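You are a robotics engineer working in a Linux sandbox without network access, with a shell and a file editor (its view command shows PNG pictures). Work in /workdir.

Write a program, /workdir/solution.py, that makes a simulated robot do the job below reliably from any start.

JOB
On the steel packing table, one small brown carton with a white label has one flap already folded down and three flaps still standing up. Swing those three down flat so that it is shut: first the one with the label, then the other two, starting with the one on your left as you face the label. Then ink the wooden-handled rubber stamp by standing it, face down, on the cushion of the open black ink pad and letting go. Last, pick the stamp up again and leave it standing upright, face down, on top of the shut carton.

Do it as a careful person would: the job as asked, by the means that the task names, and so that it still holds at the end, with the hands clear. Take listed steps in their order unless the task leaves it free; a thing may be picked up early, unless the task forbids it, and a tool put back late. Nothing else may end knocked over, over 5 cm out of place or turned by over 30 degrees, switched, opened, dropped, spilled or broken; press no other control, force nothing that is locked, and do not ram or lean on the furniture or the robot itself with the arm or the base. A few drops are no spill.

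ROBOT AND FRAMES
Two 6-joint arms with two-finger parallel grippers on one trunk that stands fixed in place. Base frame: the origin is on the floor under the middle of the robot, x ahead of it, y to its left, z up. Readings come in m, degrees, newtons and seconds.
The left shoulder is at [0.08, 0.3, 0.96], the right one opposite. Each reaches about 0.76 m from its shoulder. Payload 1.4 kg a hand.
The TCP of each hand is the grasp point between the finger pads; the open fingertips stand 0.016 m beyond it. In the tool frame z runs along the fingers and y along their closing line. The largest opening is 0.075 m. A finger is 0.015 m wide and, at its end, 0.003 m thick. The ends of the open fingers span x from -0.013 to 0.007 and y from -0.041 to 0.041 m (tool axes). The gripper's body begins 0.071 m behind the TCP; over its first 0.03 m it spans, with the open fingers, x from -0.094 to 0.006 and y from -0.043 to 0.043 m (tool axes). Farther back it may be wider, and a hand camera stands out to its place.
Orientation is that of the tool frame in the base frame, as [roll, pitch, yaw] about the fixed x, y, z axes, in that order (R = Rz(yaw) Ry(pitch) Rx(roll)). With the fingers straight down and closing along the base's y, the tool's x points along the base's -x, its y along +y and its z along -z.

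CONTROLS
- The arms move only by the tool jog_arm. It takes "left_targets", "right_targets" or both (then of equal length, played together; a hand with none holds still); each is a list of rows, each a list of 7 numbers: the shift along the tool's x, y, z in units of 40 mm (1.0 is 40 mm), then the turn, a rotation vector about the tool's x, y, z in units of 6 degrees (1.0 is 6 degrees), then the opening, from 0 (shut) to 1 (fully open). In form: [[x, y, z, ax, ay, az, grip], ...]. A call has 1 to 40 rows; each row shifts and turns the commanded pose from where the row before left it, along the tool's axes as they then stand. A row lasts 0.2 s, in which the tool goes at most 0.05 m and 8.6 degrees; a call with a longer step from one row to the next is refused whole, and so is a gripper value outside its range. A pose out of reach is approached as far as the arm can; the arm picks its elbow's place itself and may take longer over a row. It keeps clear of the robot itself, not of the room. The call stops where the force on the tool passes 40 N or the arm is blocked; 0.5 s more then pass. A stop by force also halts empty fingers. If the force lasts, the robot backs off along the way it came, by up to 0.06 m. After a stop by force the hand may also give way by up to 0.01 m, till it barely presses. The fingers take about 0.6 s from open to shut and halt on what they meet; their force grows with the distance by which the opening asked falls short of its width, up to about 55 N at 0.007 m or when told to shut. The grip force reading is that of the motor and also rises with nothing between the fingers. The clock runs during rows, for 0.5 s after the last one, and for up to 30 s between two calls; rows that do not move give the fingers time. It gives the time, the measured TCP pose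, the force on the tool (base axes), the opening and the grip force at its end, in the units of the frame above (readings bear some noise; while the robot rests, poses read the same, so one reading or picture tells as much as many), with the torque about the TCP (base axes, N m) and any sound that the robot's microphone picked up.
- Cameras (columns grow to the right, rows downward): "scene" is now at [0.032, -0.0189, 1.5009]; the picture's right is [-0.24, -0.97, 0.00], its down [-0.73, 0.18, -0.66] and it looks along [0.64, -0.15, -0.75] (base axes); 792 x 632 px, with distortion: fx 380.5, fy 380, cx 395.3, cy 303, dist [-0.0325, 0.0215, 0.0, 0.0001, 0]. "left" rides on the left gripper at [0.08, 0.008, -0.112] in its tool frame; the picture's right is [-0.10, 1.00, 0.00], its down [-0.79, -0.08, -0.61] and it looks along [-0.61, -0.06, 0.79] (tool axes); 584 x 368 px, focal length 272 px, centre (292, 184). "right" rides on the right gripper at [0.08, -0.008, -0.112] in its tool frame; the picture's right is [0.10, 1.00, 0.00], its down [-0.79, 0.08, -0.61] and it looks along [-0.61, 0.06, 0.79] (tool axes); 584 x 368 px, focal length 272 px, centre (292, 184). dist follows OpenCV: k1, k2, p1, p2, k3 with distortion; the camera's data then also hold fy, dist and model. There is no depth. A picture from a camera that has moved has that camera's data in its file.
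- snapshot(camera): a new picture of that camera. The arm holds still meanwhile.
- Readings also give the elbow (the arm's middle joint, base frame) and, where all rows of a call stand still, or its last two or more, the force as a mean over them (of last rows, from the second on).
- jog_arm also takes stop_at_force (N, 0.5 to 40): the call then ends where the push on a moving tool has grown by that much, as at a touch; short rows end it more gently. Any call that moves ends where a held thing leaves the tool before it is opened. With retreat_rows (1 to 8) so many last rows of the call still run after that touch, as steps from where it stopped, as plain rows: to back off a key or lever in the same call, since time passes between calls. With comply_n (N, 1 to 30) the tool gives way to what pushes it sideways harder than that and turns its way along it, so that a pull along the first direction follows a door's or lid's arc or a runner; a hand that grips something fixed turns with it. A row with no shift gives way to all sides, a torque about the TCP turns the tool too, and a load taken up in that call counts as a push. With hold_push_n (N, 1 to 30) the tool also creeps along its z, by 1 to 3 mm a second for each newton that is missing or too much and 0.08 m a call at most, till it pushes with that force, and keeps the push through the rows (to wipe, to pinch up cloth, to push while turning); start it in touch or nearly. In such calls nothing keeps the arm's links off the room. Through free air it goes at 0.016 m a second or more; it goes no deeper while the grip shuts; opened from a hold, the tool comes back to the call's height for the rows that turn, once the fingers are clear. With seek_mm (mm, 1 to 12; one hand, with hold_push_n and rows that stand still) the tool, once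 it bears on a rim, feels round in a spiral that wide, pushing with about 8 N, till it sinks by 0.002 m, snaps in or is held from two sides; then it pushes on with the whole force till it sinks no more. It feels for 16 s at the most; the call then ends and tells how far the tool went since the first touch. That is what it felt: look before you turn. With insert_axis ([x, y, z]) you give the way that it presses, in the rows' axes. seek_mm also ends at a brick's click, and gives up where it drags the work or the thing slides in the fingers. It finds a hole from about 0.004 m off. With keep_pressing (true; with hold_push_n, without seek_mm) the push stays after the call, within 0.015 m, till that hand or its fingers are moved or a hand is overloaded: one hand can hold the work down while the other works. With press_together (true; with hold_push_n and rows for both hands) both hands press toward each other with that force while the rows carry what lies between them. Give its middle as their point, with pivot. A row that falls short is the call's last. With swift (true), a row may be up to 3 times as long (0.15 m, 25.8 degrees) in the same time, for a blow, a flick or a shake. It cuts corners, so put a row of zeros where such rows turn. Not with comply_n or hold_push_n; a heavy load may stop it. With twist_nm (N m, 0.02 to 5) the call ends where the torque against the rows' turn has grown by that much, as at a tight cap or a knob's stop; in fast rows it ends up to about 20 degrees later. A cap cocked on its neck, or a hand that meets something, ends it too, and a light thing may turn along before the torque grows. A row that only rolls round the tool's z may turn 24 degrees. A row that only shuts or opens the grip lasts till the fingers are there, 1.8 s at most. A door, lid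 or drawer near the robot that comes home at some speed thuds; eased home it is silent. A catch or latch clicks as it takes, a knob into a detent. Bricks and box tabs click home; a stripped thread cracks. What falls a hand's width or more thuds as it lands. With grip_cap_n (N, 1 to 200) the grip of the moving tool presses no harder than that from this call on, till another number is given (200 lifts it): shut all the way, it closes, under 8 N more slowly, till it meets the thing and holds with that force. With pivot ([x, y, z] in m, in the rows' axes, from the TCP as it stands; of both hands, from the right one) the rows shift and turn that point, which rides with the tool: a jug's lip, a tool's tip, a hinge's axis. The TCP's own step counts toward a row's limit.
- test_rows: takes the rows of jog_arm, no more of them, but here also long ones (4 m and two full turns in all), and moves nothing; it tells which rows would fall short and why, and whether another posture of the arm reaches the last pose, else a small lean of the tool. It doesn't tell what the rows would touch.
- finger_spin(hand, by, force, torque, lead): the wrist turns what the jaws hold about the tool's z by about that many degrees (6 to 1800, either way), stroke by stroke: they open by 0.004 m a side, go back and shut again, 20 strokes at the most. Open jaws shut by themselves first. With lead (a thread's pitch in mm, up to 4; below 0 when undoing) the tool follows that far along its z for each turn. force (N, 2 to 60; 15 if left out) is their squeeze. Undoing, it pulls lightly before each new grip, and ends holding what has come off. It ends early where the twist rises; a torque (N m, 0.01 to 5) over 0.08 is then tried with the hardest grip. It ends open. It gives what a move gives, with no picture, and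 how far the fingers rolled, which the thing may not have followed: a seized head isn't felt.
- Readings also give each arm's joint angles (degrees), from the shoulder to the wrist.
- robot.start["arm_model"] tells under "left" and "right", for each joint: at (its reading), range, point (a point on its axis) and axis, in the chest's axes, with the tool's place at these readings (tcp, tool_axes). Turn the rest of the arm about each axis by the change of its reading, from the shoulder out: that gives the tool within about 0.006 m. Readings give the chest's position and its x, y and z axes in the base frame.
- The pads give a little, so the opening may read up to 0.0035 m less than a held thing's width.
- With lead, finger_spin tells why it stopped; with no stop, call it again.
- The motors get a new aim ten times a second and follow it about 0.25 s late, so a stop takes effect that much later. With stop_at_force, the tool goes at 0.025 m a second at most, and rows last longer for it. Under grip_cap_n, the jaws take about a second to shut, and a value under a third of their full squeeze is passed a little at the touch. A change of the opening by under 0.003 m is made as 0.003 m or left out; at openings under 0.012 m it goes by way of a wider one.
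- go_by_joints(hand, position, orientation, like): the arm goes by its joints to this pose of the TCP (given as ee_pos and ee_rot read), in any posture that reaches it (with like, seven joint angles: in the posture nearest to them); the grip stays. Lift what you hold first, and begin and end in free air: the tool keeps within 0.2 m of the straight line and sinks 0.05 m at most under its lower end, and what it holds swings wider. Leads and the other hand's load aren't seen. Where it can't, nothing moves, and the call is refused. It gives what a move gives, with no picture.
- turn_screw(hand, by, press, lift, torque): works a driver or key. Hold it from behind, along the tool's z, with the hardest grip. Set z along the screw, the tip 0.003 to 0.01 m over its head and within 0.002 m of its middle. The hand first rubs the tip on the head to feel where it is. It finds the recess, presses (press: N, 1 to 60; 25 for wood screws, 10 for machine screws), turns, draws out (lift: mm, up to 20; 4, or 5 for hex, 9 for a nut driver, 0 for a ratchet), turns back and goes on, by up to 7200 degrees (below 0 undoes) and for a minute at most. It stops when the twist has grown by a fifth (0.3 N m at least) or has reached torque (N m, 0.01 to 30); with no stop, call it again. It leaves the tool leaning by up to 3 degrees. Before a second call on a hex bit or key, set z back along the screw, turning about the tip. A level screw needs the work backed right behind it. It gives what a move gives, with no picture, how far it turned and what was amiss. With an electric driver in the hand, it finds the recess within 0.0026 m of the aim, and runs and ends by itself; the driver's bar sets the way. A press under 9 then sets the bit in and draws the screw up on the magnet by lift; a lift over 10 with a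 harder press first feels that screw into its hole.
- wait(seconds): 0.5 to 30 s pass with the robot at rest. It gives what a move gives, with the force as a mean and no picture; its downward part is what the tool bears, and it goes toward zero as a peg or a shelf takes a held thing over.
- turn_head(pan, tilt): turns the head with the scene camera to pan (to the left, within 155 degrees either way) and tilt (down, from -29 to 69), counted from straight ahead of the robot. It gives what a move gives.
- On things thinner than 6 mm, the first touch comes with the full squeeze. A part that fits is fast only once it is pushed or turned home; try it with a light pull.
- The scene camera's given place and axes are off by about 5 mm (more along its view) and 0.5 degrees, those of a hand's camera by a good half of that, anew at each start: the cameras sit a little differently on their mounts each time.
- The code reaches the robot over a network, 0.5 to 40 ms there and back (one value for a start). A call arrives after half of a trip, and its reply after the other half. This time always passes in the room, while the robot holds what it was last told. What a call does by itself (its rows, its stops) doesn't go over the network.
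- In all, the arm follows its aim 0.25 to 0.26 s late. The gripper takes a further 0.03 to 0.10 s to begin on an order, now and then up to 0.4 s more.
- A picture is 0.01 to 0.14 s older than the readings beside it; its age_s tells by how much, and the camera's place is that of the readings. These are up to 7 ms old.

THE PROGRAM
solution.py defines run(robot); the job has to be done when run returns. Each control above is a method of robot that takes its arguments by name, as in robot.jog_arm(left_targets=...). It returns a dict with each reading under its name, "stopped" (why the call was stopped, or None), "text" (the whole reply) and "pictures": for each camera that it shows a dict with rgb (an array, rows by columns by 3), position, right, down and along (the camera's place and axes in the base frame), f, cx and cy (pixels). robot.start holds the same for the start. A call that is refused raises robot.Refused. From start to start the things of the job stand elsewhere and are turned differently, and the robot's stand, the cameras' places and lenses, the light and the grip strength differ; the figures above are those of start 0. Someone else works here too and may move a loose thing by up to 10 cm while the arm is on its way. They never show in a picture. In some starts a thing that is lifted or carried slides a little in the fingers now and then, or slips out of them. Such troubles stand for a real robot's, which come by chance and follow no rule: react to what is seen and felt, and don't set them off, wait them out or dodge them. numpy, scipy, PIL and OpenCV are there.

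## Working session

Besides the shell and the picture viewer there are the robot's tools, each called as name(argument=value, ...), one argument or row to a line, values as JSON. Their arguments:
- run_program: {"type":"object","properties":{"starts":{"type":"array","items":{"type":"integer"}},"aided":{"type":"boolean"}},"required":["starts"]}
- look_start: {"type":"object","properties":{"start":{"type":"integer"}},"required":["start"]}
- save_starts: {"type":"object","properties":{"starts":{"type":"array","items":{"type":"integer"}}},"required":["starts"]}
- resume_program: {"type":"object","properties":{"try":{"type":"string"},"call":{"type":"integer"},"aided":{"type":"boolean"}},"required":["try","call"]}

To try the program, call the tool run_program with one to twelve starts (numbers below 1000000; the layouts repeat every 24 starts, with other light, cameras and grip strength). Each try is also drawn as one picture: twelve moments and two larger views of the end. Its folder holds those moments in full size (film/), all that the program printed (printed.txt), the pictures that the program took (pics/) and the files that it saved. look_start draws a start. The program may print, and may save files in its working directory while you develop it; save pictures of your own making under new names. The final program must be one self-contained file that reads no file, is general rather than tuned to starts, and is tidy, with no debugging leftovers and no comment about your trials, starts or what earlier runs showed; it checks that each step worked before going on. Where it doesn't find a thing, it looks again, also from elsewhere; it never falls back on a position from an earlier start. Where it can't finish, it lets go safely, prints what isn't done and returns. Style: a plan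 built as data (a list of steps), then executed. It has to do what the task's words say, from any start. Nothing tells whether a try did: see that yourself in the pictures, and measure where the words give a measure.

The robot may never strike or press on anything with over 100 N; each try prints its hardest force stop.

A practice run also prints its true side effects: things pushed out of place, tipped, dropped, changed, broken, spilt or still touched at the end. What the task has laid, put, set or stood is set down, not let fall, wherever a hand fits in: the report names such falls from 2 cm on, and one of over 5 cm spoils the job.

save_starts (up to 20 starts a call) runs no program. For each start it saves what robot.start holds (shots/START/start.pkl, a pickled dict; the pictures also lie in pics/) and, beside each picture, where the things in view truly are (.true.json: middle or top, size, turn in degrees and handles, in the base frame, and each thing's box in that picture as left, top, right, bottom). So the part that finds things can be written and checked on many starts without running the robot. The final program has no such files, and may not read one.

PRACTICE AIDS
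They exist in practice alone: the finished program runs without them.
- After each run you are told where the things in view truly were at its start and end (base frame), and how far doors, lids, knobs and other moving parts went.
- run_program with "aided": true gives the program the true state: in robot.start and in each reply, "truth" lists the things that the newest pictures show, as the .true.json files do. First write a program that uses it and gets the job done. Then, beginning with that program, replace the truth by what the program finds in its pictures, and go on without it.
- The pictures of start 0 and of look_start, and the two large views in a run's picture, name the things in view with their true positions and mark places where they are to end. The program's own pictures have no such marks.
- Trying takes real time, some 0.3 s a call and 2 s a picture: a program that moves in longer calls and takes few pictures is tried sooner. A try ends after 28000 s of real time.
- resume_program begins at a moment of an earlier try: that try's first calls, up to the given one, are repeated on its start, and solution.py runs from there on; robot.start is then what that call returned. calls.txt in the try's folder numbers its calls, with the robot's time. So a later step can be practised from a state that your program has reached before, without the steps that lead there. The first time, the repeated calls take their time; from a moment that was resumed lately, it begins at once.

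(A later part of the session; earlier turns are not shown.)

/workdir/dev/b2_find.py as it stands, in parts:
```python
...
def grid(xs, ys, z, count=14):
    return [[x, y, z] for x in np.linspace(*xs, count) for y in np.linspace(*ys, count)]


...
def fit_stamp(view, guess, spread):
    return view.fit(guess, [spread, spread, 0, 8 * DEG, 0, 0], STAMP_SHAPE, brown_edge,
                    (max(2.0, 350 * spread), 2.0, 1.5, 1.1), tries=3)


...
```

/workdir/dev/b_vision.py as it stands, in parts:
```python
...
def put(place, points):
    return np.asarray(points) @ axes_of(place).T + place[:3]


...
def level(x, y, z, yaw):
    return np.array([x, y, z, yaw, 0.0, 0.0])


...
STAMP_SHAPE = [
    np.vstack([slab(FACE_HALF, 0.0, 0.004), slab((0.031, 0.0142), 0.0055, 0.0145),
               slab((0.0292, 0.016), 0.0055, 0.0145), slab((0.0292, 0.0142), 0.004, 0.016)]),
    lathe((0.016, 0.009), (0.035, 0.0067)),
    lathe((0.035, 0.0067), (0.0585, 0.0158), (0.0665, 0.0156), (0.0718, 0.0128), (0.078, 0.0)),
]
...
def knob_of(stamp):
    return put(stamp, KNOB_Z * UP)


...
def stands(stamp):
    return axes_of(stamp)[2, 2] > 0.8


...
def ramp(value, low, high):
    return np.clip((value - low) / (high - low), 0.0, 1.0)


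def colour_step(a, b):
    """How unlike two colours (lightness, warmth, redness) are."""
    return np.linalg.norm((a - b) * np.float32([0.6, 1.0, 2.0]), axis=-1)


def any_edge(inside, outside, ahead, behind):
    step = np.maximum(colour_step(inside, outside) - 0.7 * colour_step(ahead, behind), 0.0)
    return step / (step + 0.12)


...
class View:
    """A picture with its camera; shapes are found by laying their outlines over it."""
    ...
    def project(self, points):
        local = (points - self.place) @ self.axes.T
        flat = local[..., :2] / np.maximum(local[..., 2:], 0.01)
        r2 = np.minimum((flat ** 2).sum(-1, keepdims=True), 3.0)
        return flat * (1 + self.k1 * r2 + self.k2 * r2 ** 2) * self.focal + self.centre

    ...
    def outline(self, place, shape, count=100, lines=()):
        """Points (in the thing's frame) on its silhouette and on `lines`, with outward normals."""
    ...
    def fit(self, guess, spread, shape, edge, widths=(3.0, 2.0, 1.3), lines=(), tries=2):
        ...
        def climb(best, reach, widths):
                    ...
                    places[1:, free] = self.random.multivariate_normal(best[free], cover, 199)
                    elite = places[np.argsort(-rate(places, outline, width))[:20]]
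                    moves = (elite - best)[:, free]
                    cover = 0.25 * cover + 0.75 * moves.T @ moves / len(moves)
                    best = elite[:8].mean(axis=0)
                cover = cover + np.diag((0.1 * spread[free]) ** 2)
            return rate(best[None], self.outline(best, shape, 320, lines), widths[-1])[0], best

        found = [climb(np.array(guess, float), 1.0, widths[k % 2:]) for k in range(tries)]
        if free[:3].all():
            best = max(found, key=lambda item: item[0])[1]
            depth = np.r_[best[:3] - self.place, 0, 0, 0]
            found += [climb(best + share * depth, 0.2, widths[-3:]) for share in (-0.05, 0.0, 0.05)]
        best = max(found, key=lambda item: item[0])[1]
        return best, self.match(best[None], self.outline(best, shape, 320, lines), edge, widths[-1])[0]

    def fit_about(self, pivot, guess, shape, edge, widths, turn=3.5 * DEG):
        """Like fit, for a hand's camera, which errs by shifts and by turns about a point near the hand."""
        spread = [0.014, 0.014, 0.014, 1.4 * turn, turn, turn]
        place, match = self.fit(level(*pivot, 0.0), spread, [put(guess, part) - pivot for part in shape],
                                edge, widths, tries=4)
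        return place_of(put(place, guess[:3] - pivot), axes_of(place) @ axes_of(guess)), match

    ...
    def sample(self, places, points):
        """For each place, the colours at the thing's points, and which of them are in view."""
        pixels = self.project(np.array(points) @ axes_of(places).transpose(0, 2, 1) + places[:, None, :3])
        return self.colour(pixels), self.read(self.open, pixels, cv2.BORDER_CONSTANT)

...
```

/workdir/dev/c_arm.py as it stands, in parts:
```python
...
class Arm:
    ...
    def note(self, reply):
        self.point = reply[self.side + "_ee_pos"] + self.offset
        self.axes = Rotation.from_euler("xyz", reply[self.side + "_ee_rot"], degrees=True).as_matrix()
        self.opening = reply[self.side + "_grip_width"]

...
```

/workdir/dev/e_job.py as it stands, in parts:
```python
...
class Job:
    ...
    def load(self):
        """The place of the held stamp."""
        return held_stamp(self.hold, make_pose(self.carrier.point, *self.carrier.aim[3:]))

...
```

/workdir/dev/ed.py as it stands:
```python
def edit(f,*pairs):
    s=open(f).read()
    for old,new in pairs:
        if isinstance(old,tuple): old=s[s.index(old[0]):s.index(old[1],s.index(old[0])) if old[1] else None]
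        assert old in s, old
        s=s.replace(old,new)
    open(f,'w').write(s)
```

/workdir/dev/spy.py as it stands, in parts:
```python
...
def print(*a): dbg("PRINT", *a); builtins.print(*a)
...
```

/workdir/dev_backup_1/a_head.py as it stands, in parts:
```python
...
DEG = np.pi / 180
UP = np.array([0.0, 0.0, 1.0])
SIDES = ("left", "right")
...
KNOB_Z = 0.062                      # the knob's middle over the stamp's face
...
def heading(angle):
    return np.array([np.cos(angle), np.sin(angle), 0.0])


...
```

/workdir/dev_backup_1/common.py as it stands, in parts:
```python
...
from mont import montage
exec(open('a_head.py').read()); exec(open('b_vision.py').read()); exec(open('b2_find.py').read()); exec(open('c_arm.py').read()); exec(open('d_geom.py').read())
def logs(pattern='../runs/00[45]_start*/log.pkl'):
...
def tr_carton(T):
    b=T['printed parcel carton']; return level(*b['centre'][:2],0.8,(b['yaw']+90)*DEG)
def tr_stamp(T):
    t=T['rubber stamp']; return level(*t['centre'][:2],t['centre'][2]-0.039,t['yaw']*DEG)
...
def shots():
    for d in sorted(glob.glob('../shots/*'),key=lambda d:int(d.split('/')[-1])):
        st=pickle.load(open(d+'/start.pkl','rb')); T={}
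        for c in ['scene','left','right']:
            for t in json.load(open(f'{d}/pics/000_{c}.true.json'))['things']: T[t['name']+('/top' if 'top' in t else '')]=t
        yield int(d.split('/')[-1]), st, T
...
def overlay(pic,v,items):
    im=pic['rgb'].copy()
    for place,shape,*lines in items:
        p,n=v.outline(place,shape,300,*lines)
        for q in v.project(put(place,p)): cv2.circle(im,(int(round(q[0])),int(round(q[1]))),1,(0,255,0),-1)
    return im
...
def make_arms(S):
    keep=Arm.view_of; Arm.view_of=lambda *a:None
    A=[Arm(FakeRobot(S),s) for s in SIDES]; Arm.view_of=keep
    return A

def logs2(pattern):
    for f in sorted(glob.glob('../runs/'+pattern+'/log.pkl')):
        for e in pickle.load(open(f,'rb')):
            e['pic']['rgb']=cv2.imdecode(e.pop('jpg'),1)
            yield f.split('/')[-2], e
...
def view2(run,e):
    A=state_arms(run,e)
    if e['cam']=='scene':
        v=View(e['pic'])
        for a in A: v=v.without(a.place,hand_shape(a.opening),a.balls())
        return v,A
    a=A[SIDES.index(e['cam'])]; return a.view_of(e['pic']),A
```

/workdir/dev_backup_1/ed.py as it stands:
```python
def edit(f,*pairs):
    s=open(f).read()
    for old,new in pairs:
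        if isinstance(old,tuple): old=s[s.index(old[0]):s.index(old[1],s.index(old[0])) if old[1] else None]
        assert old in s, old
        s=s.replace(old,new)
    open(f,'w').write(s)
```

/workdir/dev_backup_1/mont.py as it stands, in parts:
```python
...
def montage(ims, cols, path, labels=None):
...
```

View /workdir/pics/f0.png

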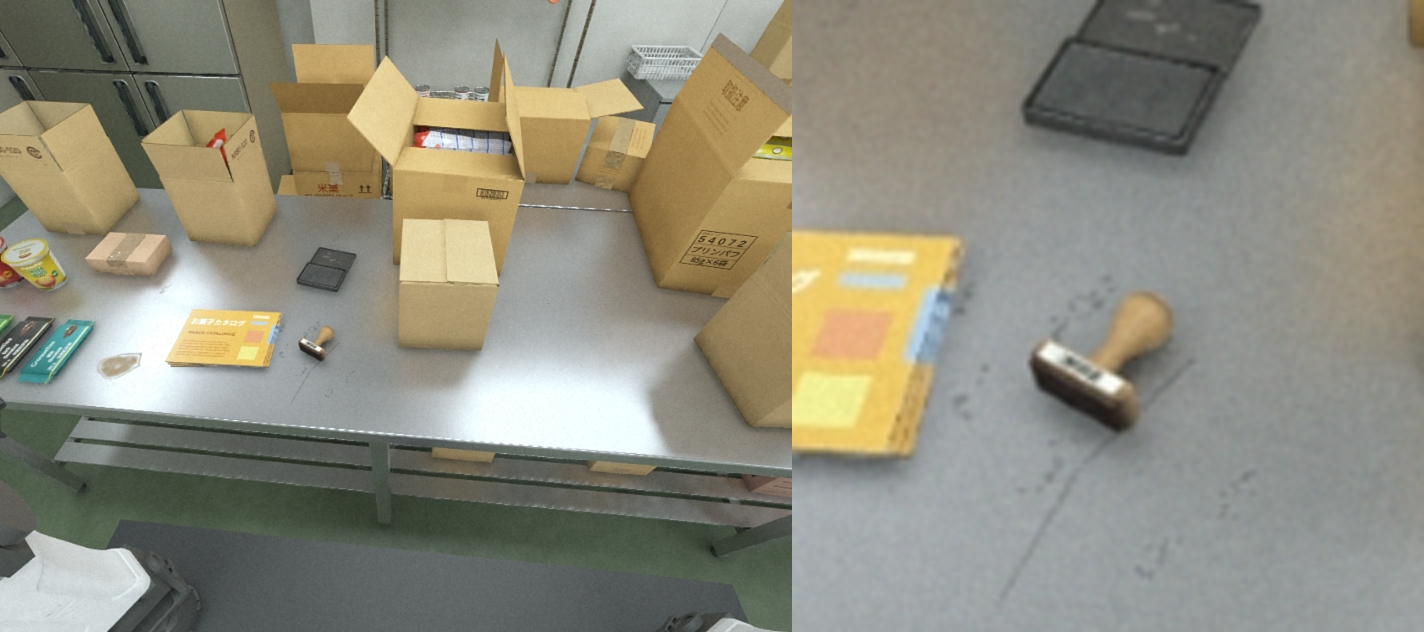

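View /workdir/pics/f1.png

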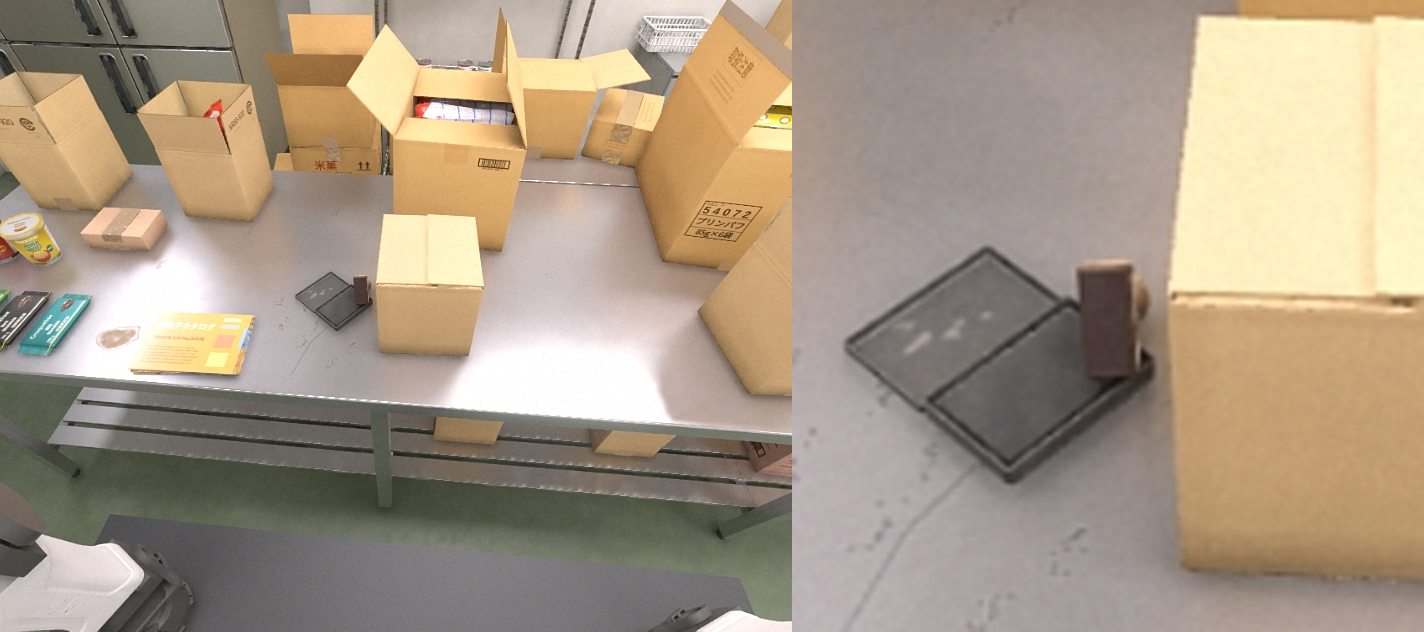

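View /workdir/pics/f2.png

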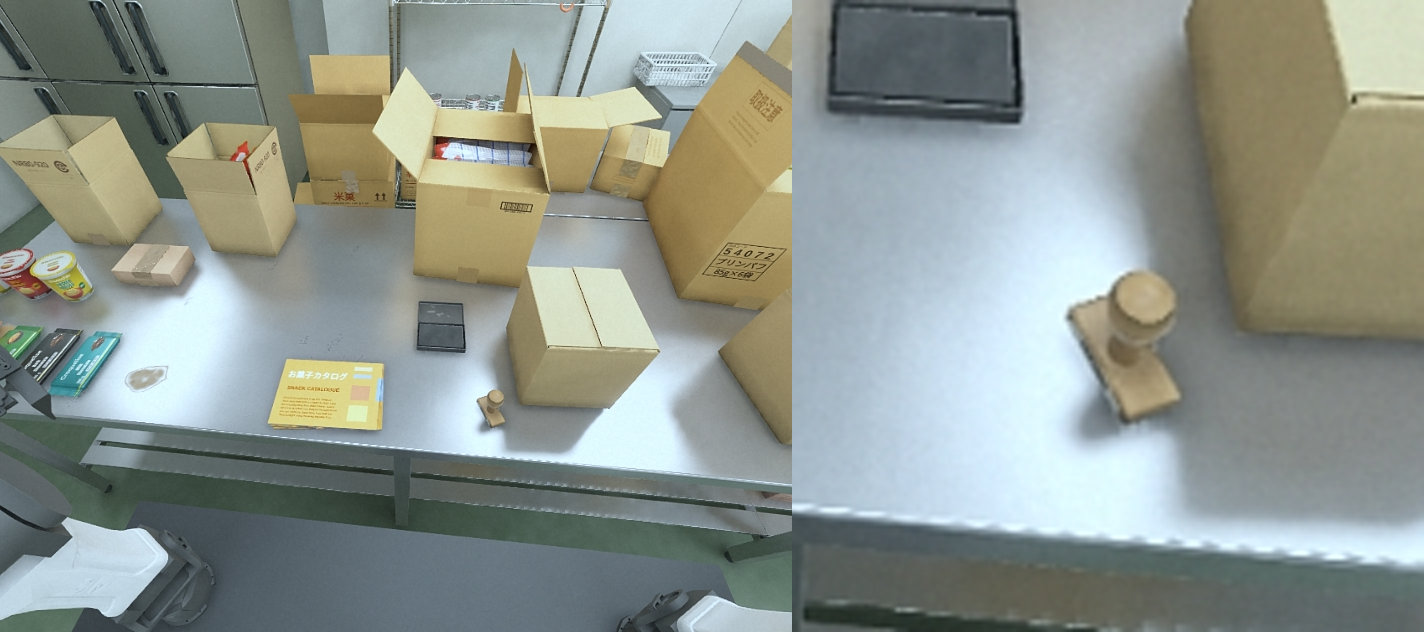

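```bash
cd /workdir/dev && sed -n '/\[185\] choose_grasp/,/\[212\] find_stamp/p' ../runs/015_start0/out.txt | cut -c1-200; cat > m17.py <<'EOF'
from common import *
ims=[];lab=[]
for r,e in logs2('015_start0'):
    if 185<e['call']<212 and e['cam']!='scene':
        v,A=view2(r,e); s=e['state']['stamp']
        ims.append(overlay(e['pic'],v,[(s,STAMP_SHAPE)])); lab.append(e['call'])
montage(ims,2,'../pics/f0.png',lab)
EOF
python m17.py
```

```text
  [185] choose_grasp right skew -50 tilt 45 (5s)
  [193] fit_about m 0.46 shift [ 6 -2 -4] turn [ 3. -0.  3.]
  [196] fit_about m 0.36 shift [ 23 -10 -10] turn [-6. -4.  3.]
  [197] set_grip 1.0 knob-read(tool) [-1 -4 19] yaw -155 tilt 0 open 0.0750 lag [3 1 5]
PRINT stand the stamp on the carton: the stamp is not where it was seen
  [201] best_of [0.38, 0.37, 0.37, 0.37]
  [201] find_carton [ -3 -13   0] 0 flaps [91.7, 90.2, 88.2] (6s)
  [201] best_of [0.78, 0.78, 0.78, 0.52]
  [201] find_pad [ -2 -12   0] -1
  [201] find_stamp stands [18.  0.  0.] mid [ 0.39  -0.149  0.839] err [ -4 -11   0] true yaw -155.0 tilt 0 n=29 0.44 0.44 0.43 0.42 L0.40 0.38 (52s)
  [201] choose_grasp right skew -50 tilt 45 (4s)
  [207] fit_about m 0.40 shift [ 45 -21 -25] turn [ 1. -3.  5.]
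  [208] set_grip 1.0 knob-read(tool) [ 0 -6 60] yaw -155 tilt 0 open 0.0750 lag [1 1 6]
PRINT stand the stamp on the carton: the stamp is not where it was seen
  [212] best_of [0.37, 0.37, 0.37, 0.37]
  [212] find_carton [  0 -13   0] 0 flaps [91.7, 90.2, 88.2] (8s)
  [212] best_of [0.81, 0.8, 0.8, 0.51]
  [212] find_pad [ -2 -12   0] -1
  [212] find_stamp stands [4. 0. 0.] mid [0.365 0.077 0.839] err [-29 215   0] true yaw -155.0 tilt 0 n=29 0.43 0.43 0.43 0.42 L0.40 0.38 (55s)
```

View /workdir/pics/f0.png

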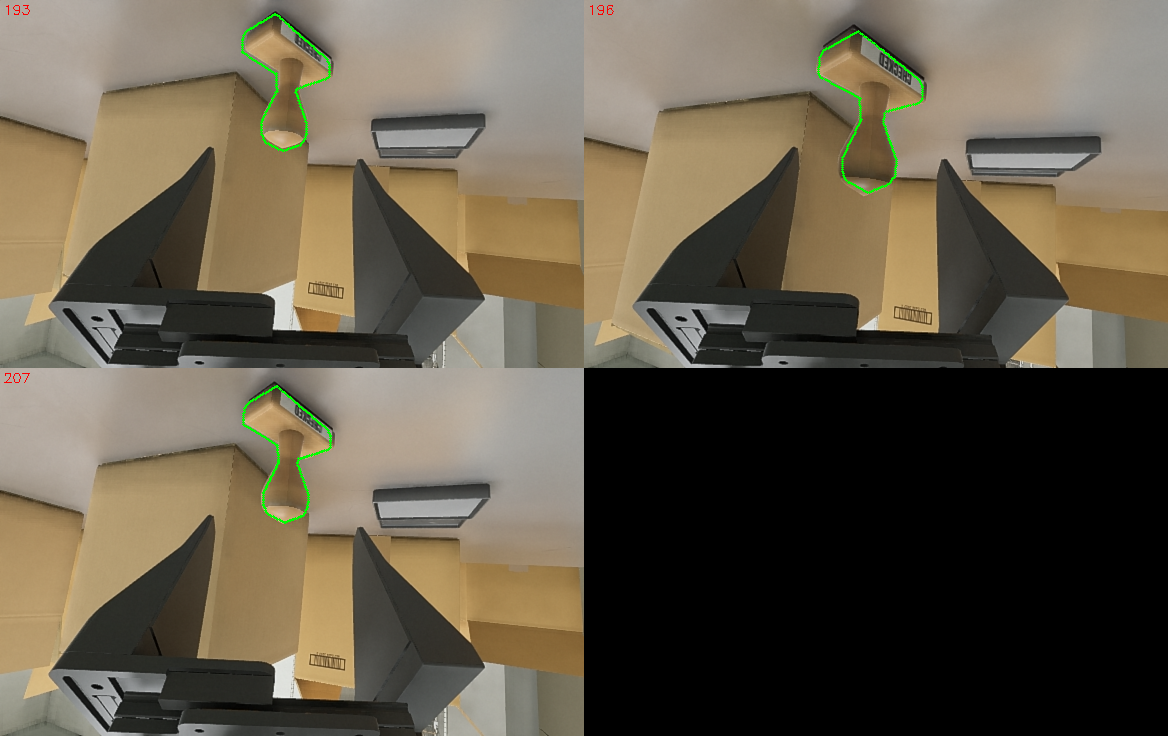

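```bash
cd /workdir/dev && ls ../runs | tr '\n' ' ' && cat > m18.py <<'EOF'
from common import *
# colours of wood, catalogue, carton in scene pictures
rows=[]
for k,S,T in shots():
    v=View(S['pictures']['scene']); s=tr_stamp(T)
    p,m=fit_stamp(v,s,0.012)
    wood=[[0,0,KNOB_Z],[0,0,0.05],[0.02,0,0.016],[-0.02,0,0.016],[0,0,0.07]]
    c,_=v.sample(p[None],wood)
    cat=[t for n,t in T.items() if 'catal' in n][0]
    cp=level(*cat['centre'][:2],0.813,cat['yaw']*DEG)
    cc,_=v.sample(cp[None],grid((-.06,.06),(-.06,.06),0))
    ca,_=v.sample(tr_carton(T)[None],[[-.097,y,z] for y in (-.05,0,.05) for z in (.03,.1)])
    tb,_=v.sample(p[None],[0.06*heading(a) for a in np.arange(0,6.2,.5)])
    print(k,'m %.2f'%m,'wood',np.median(c[0],0).round(2),c[0][:,1].min().round(2),c[0][:,1].max().round(2),'cat',np.median(cc[0],0).round(2),'carton',np.median(ca[0],0).round(2),'table',np.median(tb[0],0).round(2))
EOF
python m18.py
```

```text
003_start4 004_start2 005_start0 005_start1 005_start10 005_start19 005_start22 005_start3 006_start0 006_start1 006_start2 006_start3 007_start5 007_start7 008_start11 008_start12 008_start13 008_start6 008_start8 008_start9 009_start14 009_start15 009_start16 009_start17 009_start18 009_start20 009_start21 009_start8 010_start1023 010_start2024 010_start3025 010_start4026 010_start5027 010_start6028 011_start1023 011_start2024 011_start3025 011_start5027 012_start5027 013_start0 014_start2024 014_start5027 014_start7101 014_start7202 014_start7303 014_start7404 014_start7505 014_start7606 015_start0 015_start12 015_start16 015_start2 015_start21 015_start8 0 m 0.56 wood [5.08 0.51 0.21] 0.41 0.56 cat [5.32 0.55 0.14] carton [4.99 0.43 0.16] table [5.28 0.02 0.04]
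1 m 0.52 wood [4.65 0.48 0.24] 0.44 0.53 cat [4.49 0.01 0.05] carton [4.86 0.45 0.2 ] table [4.88 0.   0.05]
2 m 0.56 wood [4.9  0.55 0.23] 0.49 0.63 cat [4.42 0.05 0.04] carton [4.97 0.44 0.16] table [4.97 0.06 0.05]
3 m 0.24 wood [4.69 0.41 0.19] -0.0 0.5 cat [5.3  0.03 0.04] carton [4.91 0.46 0.19] table [4.43 0.02 0.03]
4 m 0.63 wood [5.09 0.53 0.22] 0.47 0.6 cat [5.06 0.94 0.24] carton [4.84 0.45 0.17] table [5.03 0.05 0.05]
5 m 0.11 wood [4.24 0.02 0.01] 0.0 0.02 cat [4.54 0.04 0.04] carton [4.9  0.47 0.18] table [4.35 0.02 0.02]
6 m 0.16 wood [4.36 0.01 0.02] -0.01 0.22 cat [5.18 0.55 0.2 ] carton [4.89 0.45 0.18] table [4.93 0.01 0.03]
7 m 0.23 wood [4.37 0.05 0.05] 0.01 0.41 cat [4.75 0.16 0.08] carton [5.08 0.43 0.17] table [5.06 0.02 0.04]
8 m 0.11 wood [ 4.41 -0.01  0.  ] -0.02 0.19 cat [5.28 0.37 0.12] carton [4.9  0.46 0.17] table [4.94 0.01 0.02]
9 m 0.39 wood [4.82 0.58 0.24] 0.39 0.63 cat [4.26 0.04 0.02] carton [4.82 0.48 0.17] table [4.93 0.01 0.02]
10 m 0.63 wood [4.87 0.56 0.22] 0.43 0.58 cat [4.93 0.96 0.27] carton [4.72 0.44 0.15] table [4.89 0.   0.03]
11 m 0.69 wood [5.   0.57 0.22] 0.47 0.61 cat [4.63 0.47 0.16] carton [4.9  0.47 0.17] table [4.98 0.04 0.03]
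12 m 0.30 wood [4.82 0.05 0.03] 0.0 0.43 cat [5.39 0.29 0.07] carton [4.97 0.48 0.18] table [5.15 0.02 0.04]
13 m 0.60 wood [5.03 0.56 0.23] 0.48 0.62 cat [5.3  0.31 0.11] carton [4.87 0.48 0.19] table [5.01 0.02 0.04]
14 m 0.63 wood [5.   0.5  0.21] 0.44 0.59 cat [5.   1.01 0.24] carton [4.75 0.46 0.16] table [4.99 0.03 0.04]
15 m 0.53 wood [5.01 0.56 0.22] 0.48 0.6 cat [4.96 1.03 0.27] carton [4.78 0.47 0.17] table [5.03 0.02 0.02]
16 m 0.67 wood [5.03 0.51 0.21] 0.47 0.57 cat [4.95 0.98 0.26] carton [4.75 0.47 0.18] table [4.98 0.02 0.03]
17 m 0.16 wood [4.34 0.02 0.04] -0.0 0.34 cat [4.49 0.01 0.03] carton [4.84 0.46 0.18] table [4.78 0.02 0.03]
18 m 0.58 wood [4.91 0.54 0.22] 0.45 0.58 cat [4.41 0.1  0.07] carton [4.9  0.44 0.16] table [4.97 0.02 0.02]
19 m 0.49 wood [5.11 0.57 0.23] 0.43 0.58 cat [5.06 0.77 0.22] carton [4.95 0.44 0.16] table [5.1  0.03 0.04]
20 m 0.42 wood [4.61 0.19 0.09] 0.04 0.56 cat [5.31 0.42 0.14] carton [4.91 0.42 0.17] table [ 5.   -0.01  0.02]
21 m 0.28 wood [4.35 0.1  0.05] 0.03 0.14 cat [5.37 0.01 0.03] carton [4.87 0.46 0.18] table [4.36 0.01 0.02]
22 m 0.55 wood [4.32 0.28 0.14] 0.04 0.61 cat [4.5  0.03 0.05] carton [4.95 0.48 0.21] table [4.97 0.02 0.07]
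23 m 0.65 wood [5.11 0.52 0.21] 0.41 0.54 cat [5.17 0.8  0.21] carton [4.95 0.45 0.17] table [5.11 0.03 0.03]
```

```bash
cd /workdir/dev && cat > mkset.py <<'EOF'
from common import *
import collections
H=[];S=[];L=[];C=collections.Counter()
for pat in ('00[789]*','01*'):
  for run,e in logs2(pat):
    C[(e['cam']=='scene',tuple(e['who'][:3]))]+=1
    e['run']=run
    if e['label']=='sight_stamp' and 'line_up' in e['who']: H.append(e)
    elif e['label']=='locate' and ('move_stamp' in e['who'] or 'take_stamp' in e['who'] or any('stamp' in w for w in e['who'])): S.append(e)
    elif e['label']=='level_label_flap': L.append(e)
print(C); print(len(H),len(S),len(L))
for n,D in (('H',H),('S',S),('L',L)):
    for e in D: e['jpg']=cv2.imencode('.png',e['pic'].pop('rgb'))[1]
    pickle.dump(D,open('/tmp/set%s.pkl'%n,'wb'))
EOF
cat >> common.py <<'EOF'
def dataset(n):
    D=pickle.load(open('/tmp/set%s.pkl'%n,'rb'))
    for e in D: e['pic']['rgb']=cv2.imdecode(e.pop('jpg'),1)
    return D
_S={}
def arms_for(run,read):
    k=int(run.split('start')[1])%24
    if k not in _S: _S[k]=pickle.load(open('../shots/%d/start.pkl'%k,'rb'))
    A=make_arms(_S[k])
    for a in A: a.note(read)
    return A
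EOF
time python mkset.py 2>&1 | tail -5 | cut -c1-2500; free -g | head -2; df -h /tmp /workdir | tail -2
```

```text
Counter({(False, ('level_label_flap', 'fold', '<module>')): 318, (False, ('sight_stamp', 'line_up', 'take_stamp')): 135, (True, ('locate', 'survey', 'move_stamp')): 120, (False, ('sight_stamp', 'take_stamp', 'move_stamp')): 118, (True, ('watch', 'travel', 'dropping_travel')): 110, (True, ('watch', 'travel', 'fold')): 104, (True, ('locate', 'survey', 'fold')): 103, (True, ('locate', 'survey', 'flap_is_shut')): 103, (True, ('watch', 'travel', 'set_stamp_down')): 89, (True, ('watch', 'travel', 'take_stamp')): 81, (True, ('level_label_flap', 'fold', '<module>')): 58, (False, ('sight_stamp', 'set_stamp_down', 'move_stamp')): 36, (True, ('locate', 'survey', 'stamp_is_on_cushion')): 35, (True, ('locate', 'survey', 'carton_is_found')): 34, (False, ('sight_carton', 'fold', '<module>')): 34, (True, ('touch_pics', 'set_stamp_down', 'move_stamp')): 34, (False, ('touch_pics', 'set_stamp_down', 'move_stamp')): 34, (True, ('locate', 'survey', 'stamp_is_on_carton')): 30, (False, ('sight_stamp', 'touch_pics', 'set_stamp_down')): 29, (True, ('sight_held_stamp', 'set_stamp_down', 'move_stamp')): 6})
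135 185 376
               total        used        free      shared  buff/cache   available
Mem:               3           0           2           0           1           3
/dev/vda        252G  4.3G   77G   6% /
/dev/vda        252G  4.3G   77G   6% /
real	0m39.413s
user	0m23.933s
sys	0m15.565s
```

```bash
cd /workdir/dev && sed -i "s/if e\['label'\]=='sight_stamp' and 'line_up' in e\['who'\]/if e['label']=='sight_stamp' and 'take_stamp' in e['who']/" mkset.py && python mkset.py | tail -1 && cat > t_h2.py <<'EOF'
from common import *
from multiprocessing import Pool
H=dataset('H')
def wood_edge(inside, outside, ahead, behind):
    brown = ramp(inside[..., 1], 0.15, 0.4) * ramp(inside[..., 1], 0.95, 0.75) * ramp(inside[..., 1] - outside[..., 1], -0.3, 0.0)
    return any_edge(inside, outside, ahead, behind) * (0.25 + 0.75 * brown)
def one(i):
    e=H[i]; v,A=view2(e['run'],e); s=e['state']['stamp']; a=A[SIDES.index(e['cam'])]
    out=[]
    for widths in ((10,6,3.5,2,1.3),(6,3.5,2,1.3),(3.5,2,1.3)):
        p,m=v.fit_about(knob_of(s),s,STAMP_SHAPE,brown_edge,widths,(3.5 if stands(s) else 7)*DEG)
        out.append((p,m))
    return out
if __name__=='__main__':
    cv2.setNumThreads(1)
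    with Pool(2) as P: R=P.map(one,range(len(H)))
    pickle.dump(R,open('/tmp/R.pkl','wb'))
    for i,(e,r) in enumerate(zip(H,R)):
        s=e['state']['stamp']; k=np.array([knob_of(p)-knob_of(s) for p,m in r])
        if np.ptp(k,axis=0).max()>0.006 or min(m for p,m in r)<0.42:
            print(i,e['run'],e['call'],*['%.2f %s'%(m,(kk*1000).round().astype(int)) for (p,m),kk in zip(r,k)])
EOF
time OMP_NUM_THREADS=1 python t_h2.py
```

```text
253 185 376
15 008_start11 115 0.42 [ 14 -20   3] 0.42 [ 15 -20   3] 0.42 [  4 -16   7]
84 009_start8 115 0.46 [ 5 -1  2] 0.46 [ 7 -2  1] 0.46 [ 0 -1  0]
86 009_start8 122 0.41 [-8  2  0] 0.44 [-8  2  0] 0.44 [-8  2  0]
98 011_start2024 118 0.39 [-2  0  2] 0.39 [-2  0  2] 0.42 [-9  1 -1]
102 011_start3025 99 0.54 [11 -7 22] 0.54 [12 -7 22] 0.55 [ 1 -6 26]
104 011_start3025 107 0.48 [ 9 -1 -1] 0.48 [ 9 -1 -1] 0.54 [-4  1  0]
107 011_start5027 85 0.48 [ -8 -18  -5] 0.48 [-10 -23   0] 0.52 [-10 -25   3]
109 011_start5027 140 0.30 [0 0 0] 0.30 [0 0 0] 0.30 [0 0 0]
121 014_start2024 125 0.44 [10  0 -1] 0.44 [10  0 -1] 0.44 [ 3  1 -2]
122 014_start2024 127 0.42 [6 1 0] 0.41 [6 1 0] 0.41 [6 1 1]
123 014_start2024 129 0.41 [-18   2   3] 0.42 [-18   2   3] 0.41 [-18   2   3]
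124 014_start2024 133 0.44 [8 1 1] 0.46 [1 2 0] 0.46 [1 2 0]
125 014_start2024 137 0.42 [-3  0 -2] 0.42 [-3  0 -2] 0.42 [-3  0 -2]
138 014_start7101 68 0.59 [12  4 -2] 0.59 [12  4 -2] 0.60 [18  6 -9]
155 014_start7303 112 0.49 [11 -4 -4] 0.49 [11 -4 -4] 0.50 [ 4 -4  1]
187 015_start0 196 0.36 [ 23 -10 -10] 0.46 [-4  1  1] 0.46 [-4  1  1]
188 015_start0 207 0.40 [ 45 -21 -25] 0.45 [0 0 0] 0.45 [0 0 0]
189 015_start0 219 0.26 [-7  8  5] 0.26 [-9  9  6] 0.27 [  1  24 -11]
190 015_start0 230 0.40 [ 28 -11 -18] 0.46 [-4  1  1] 0.46 [-4  1  1]
191 015_start0 234 0.34 [ 0 -3  6] 0.39 [ 22 -12  -9] 0.39 [ 23 -12  -9]
192 015_start0 245 0.35 [-33  46   6] 0.34 [-33  46   5] 0.34 [-34  45   6]
199 015_start12 163 0.21 [18 11 -7] 0.21 [18 11 -7] 0.30 [-11  10 -58]
200 015_start12 176 0.24 [ 26  12 -10] 0.23 [26 12 -9] 0.29 [-17   9 -56]
201 015_start12 189 0.24 [ 26  12 -10] 0.23 [ 26  11 -10] 0.30 [-14   9 -57]
202 015_start12 200 0.22 [21  9 -7] 0.22 [23 10 -8] 0.31 [-10   8 -58]
203 015_start12 211 0.23 [22 11 -8] 0.23 [19 10 -7] 0.31 [-13   9 -56]
204 015_start12 224 0.23 [25 12 -9] 0.23 [ 26  12 -10] 0.28 [-16   9 -57]
212 015_start16 154 0.40 [12 -8  0] 0.40 [12 -8  0] 0.48 [ 1 -1  1]
232 015_start21 162 0.50 [ 7 11 -3] 0.51 [ 8 10 -3] 0.52 [ 2 -4 -5]
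235 015_start21 178 0.52 [-1 -2  1] 0.53 [-1 -2  1] 0.59 [12 31 -7]
242 015_start8 122 0.46 [ 7 -2  0] 0.46 [ 8 -2  0] 0.45 [ 0 -1 -1]
243 015_start8 124 0.42 [-4  0  2] 0.40 [6 1 0] 0.40 [7 1 0]
244 015_start8 126 0.40 [-6  2  0] 0.44 [-8  2 -1] 0.44 [-8  2 -1]
245 015_start8 130 0.42 [3 2 0] 0.42 [3 2 0] 0.44 [-2  3  1]
247 015_start8 144 0.48 [24 -7 -5] 0.46 [-1  2  2] 0.47 [-1  1  2]
real	7m13.241s
user	13m56.358s
sys	0m2.414s
```

```bash
cd /workdir/dev && cat > m19.py <<'EOF'
from common import *
H=dataset('H'); R=pickle.load(open('/tmp/R.pkl','rb'))
def crop(e,v,places,half=95,zoom=2):
    c=np.round(v.project(put(places[0],0.04*UP))).astype(int)
    im=cv2.copyMakeBorder(e['pic']['rgb'],400,400,400,400,cv2.BORDER_CONSTANT)[c[1]-half+400:c[1]+half+400,c[0]-half+400:c[0]+half+400]
    im=cv2.resize(im,None,fx=zoom,fy=zoom,interpolation=cv2.INTER_CUBIC)
    for place,col in zip(places,((0,255,0),(255,0,0),(0,0,255))):
        p,n=v.outline(place,STAMP_SHAPE,110)
        for q in (v.project(put(place,p))-c+half+0.5)*zoom-0.5: cv2.circle(im,(int(round(q[0])),int(round(q[1]))),1,col,-1)
    return im
if __name__=='__main__':
    ims=[];lab=[]
    for i in map(int,sys.argv[1:]):
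        e=H[i]; v,A=view2(e['run'],e)
        ims.append(crop(e,v,[R[i][2][0]])); lab.append('%d %.2f'%(i,R[i][2][1]))
    montage(ims,4,'../pics/f0.png',lab)
EOF
python m19.py 121 122 123 125 242 244 86 98 212 235 191 15
```

```text
(no output)
```

View /workdir/pics/f0.png

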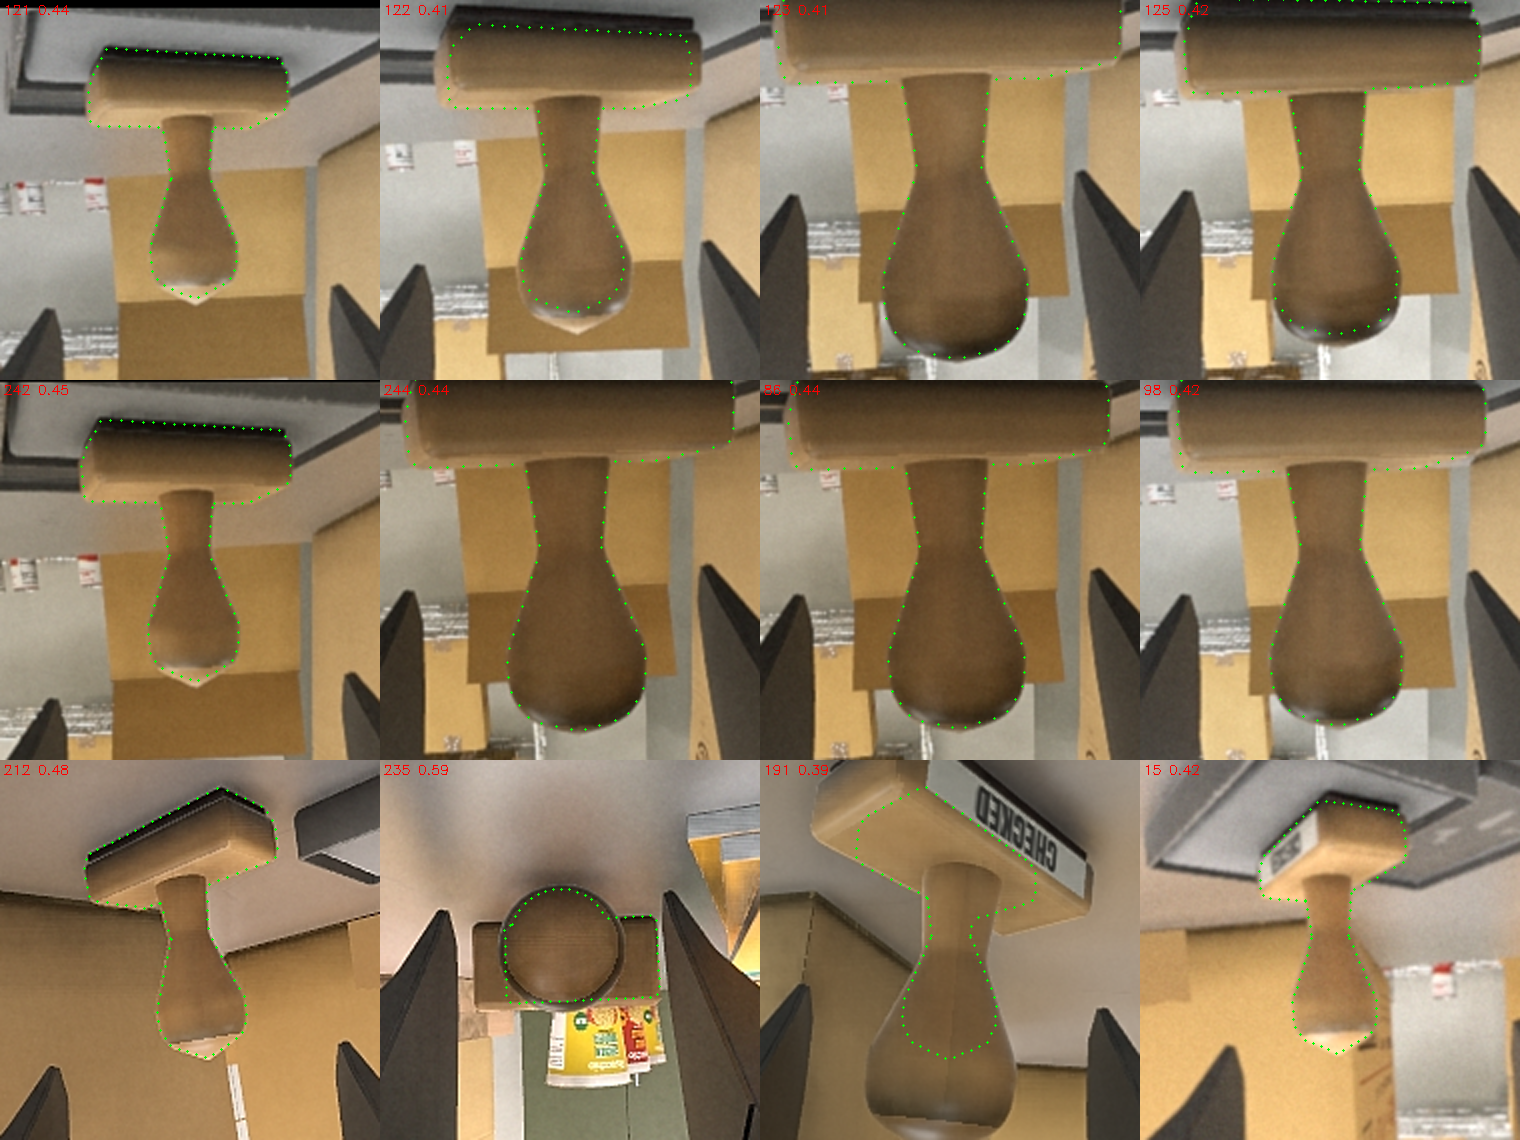

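```bash
cd /workdir/dev && cat > t_h3.py <<'EOF'
from common import *
from multiprocessing import Pool
H=dataset('H')
skip=set([109,189,192])|set(range(199,205))
seqs=[];cur=[]
for i,e in enumerate(H):
    if i in skip: continue
    if cur and (H[cur[-1]]['run']!=e['run'] or e['call']-H[cur[-1]]['call']>5 or not np.allclose(H[cur[-1]]['state']['stamp'],e['state']['stamp'])): seqs.append(cur); cur=[]
    cur.append(i)
seqs.append(cur); seqs=[s for s in seqs if len(s)>1]
seqs=[s for k,s in enumerate(seqs) if k%2==0 or set(s)&{15,84,86,98,102,104,107,121,138,155,187,190,212,232,235,242,247}]
def mk(c,floor,rel):
    def edge(inside, outside, ahead, behind):
        step = np.maximum(colour_step(inside, outside) - 0.7 * colour_step(ahead, behind), 0.0)
        brown = ramp(inside[..., 1], 0.15, 0.4)
        if rel: brown=brown*ramp(inside[..., 1] - outside[..., 1], -0.3, 0.0)
        return step / (step + c) * (floor + (1-floor) * brown)
    return edge
V={'old':(mk(.12,.25,1),(10,6,3.5,2,1.3)),'any':(mk(.12,1,0),(10,6,3.5,2,1.3)),'half':(mk(.12,.6,0),(10,6,3.5,2,1.3)),'half06':(mk(.06,.6,0),(10,6,3.5,2,1.3)),
   'any2':(mk(.12,1,0),(6,4,2.8,2)),'half2':(mk(.12,.6,0),(6,4,2.8,2))}
def one(job):
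    i,name=job
    e=H[i]; v,A=view2(e['run'],e); s=e['state']['stamp']; a=A[SIDES.index(e['cam'])]
    edge,widths=V[name]
    p,m=v.fit_about(knob_of(s),s,STAMP_SHAPE,edge,widths,(3.5 if stands(s) else 7)*DEG)
    return knob_of(p)-a.offset,m,p
def report(name,R):
    dev=[];bad=[]
    for s in seqs:
        k=np.array([R[i][0] for i in s]); d=np.linalg.norm(np.diff(k,axis=0),axis=1)*1000; dev+=list(d)
        bad+=['%d:%.0f'%(i,x) for i,x in zip(s[1:],d) if x>7]
    ms=np.array([R[i][1] for i in R])
    print(name,'step dev med %.1f p90 %.1f max %.0f'%(np.median(dev),np.percentile(dev,90),max(dev)),'match min %.2f p10 %.2f med %.2f'%(ms.min(),np.percentile(ms,10),np.median(ms)),' '.join(bad),flush=True)
if __name__=='__main__':
    cv2.setNumThreads(1); idx=sum(seqs,[]); print(len(seqs),len(idx))
    with Pool(2) as P:
        for name in sys.argv[1:]:
            R=dict(zip(idx,P.map(one,[(i,name) for i in idx]))); pickle.dump(R,open('/tmp/R_%s.pkl'%name,'wb')); report(name,R)
EOF
time OMP_NUM_THREADS=1 python t_h3.py old any half half06 half2
```

```text
44 138
old step dev med 3.7 p90 13.3 max 27 match min 0.34 p10 0.43 med 0.55 16:13 38:8 73:8 86:8 103:19 116:20 123:19 124:8 156:15 187:27 197:14 210:7 213:14 229:13 232:13 247:25 248:17
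any step dev med 2.0 p90 5.5 max 45 match min 0.35 p10 0.63 med 0.67 191:45 231:7 232:17 248:12
half step dev med 2.8 p90 5.8 max 40 match min 0.35 p10 0.54 med 0.60 56:9 73:8 116:23 191:40 197:18 232:14 248:12
half06 step dev med 3.2 p90 8.3 max 38 match min 0.44 p10 0.64 med 0.71 38:8 56:9 73:8 79:14 97:8 116:23 122:8 191:38 229:12 231:19 232:10 248:19 249:12
half2 step dev med 2.8 p90 7.7 max 46 match min 0.41 p10 0.58 med 0.65 56:8 79:18 103:8 116:21 184:8 191:46 197:12 232:17 247:7 248:24 249:15 252:7
real	7m13.473s
user	13m51.630s
sys	0m5.989s
```

```bash
cd /workdir/dev && python - <<'EOF'
from ed import edit
edit('b_vision.py',("found = [climb(np.array(guess, float), 1.0, widths[k % 2:]) for k in range(tries)]",
"found = [climb(np.array(guess, float), 1.0, widths[k % (len(widths) - 2 or 1):]) for k in range(tries)]"))
edit('b_vision.py',("found = [climb(np.array(guess, float), 1.0, widths[k % (len(widths) - 2 or 1):]) for k in range(tries)]",
"found = [climb(np.array(guess, float), 1.0, widths[k % max(len(widths) - 2, 2):]) for k in range(tries)]"),
("edge, widths, tries=4)\n        return place_of","edge, widths, tries=6)\n        return place_of"),
("for share in (-0.05, 0.0, 0.05)]","for share in (-0.12, -0.05, 0.0, 0.05, 0.12)]"))
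EOF
OMP_NUM_THREADS=1 python t_h3.py any; cat > m20.py <<'EOF'
from common import *
from m19 import crop,H
ims=[];lab=[]
for i in map(int,sys.argv[1:]):
    e=H[i]; v,A=view2(e['run'],e); s=e['state']['stamp']
    p,m=v.fit_about(knob_of(s),s,STAMP_SHAPE,any_edge,(10,6,3.5,2,1.3),(3.5 if stands(s) else 7)*DEG)
    ims.append(crop(e,v,[p])); lab.append('%d %.2f %s'%(i,m,((knob_of(p)-knob_of(s))*1000).round()))
montage(ims,4,'../pics/f0.png',lab)
EOF
python m20.py 189 192 199 191 231 232 233 235 247 248 122 116
```

```text
44 138
any step dev med 2.0 p90 4.8 max 11 match min 0.55 p10 0.63 med 0.67 231:10 232:7 248:11
```

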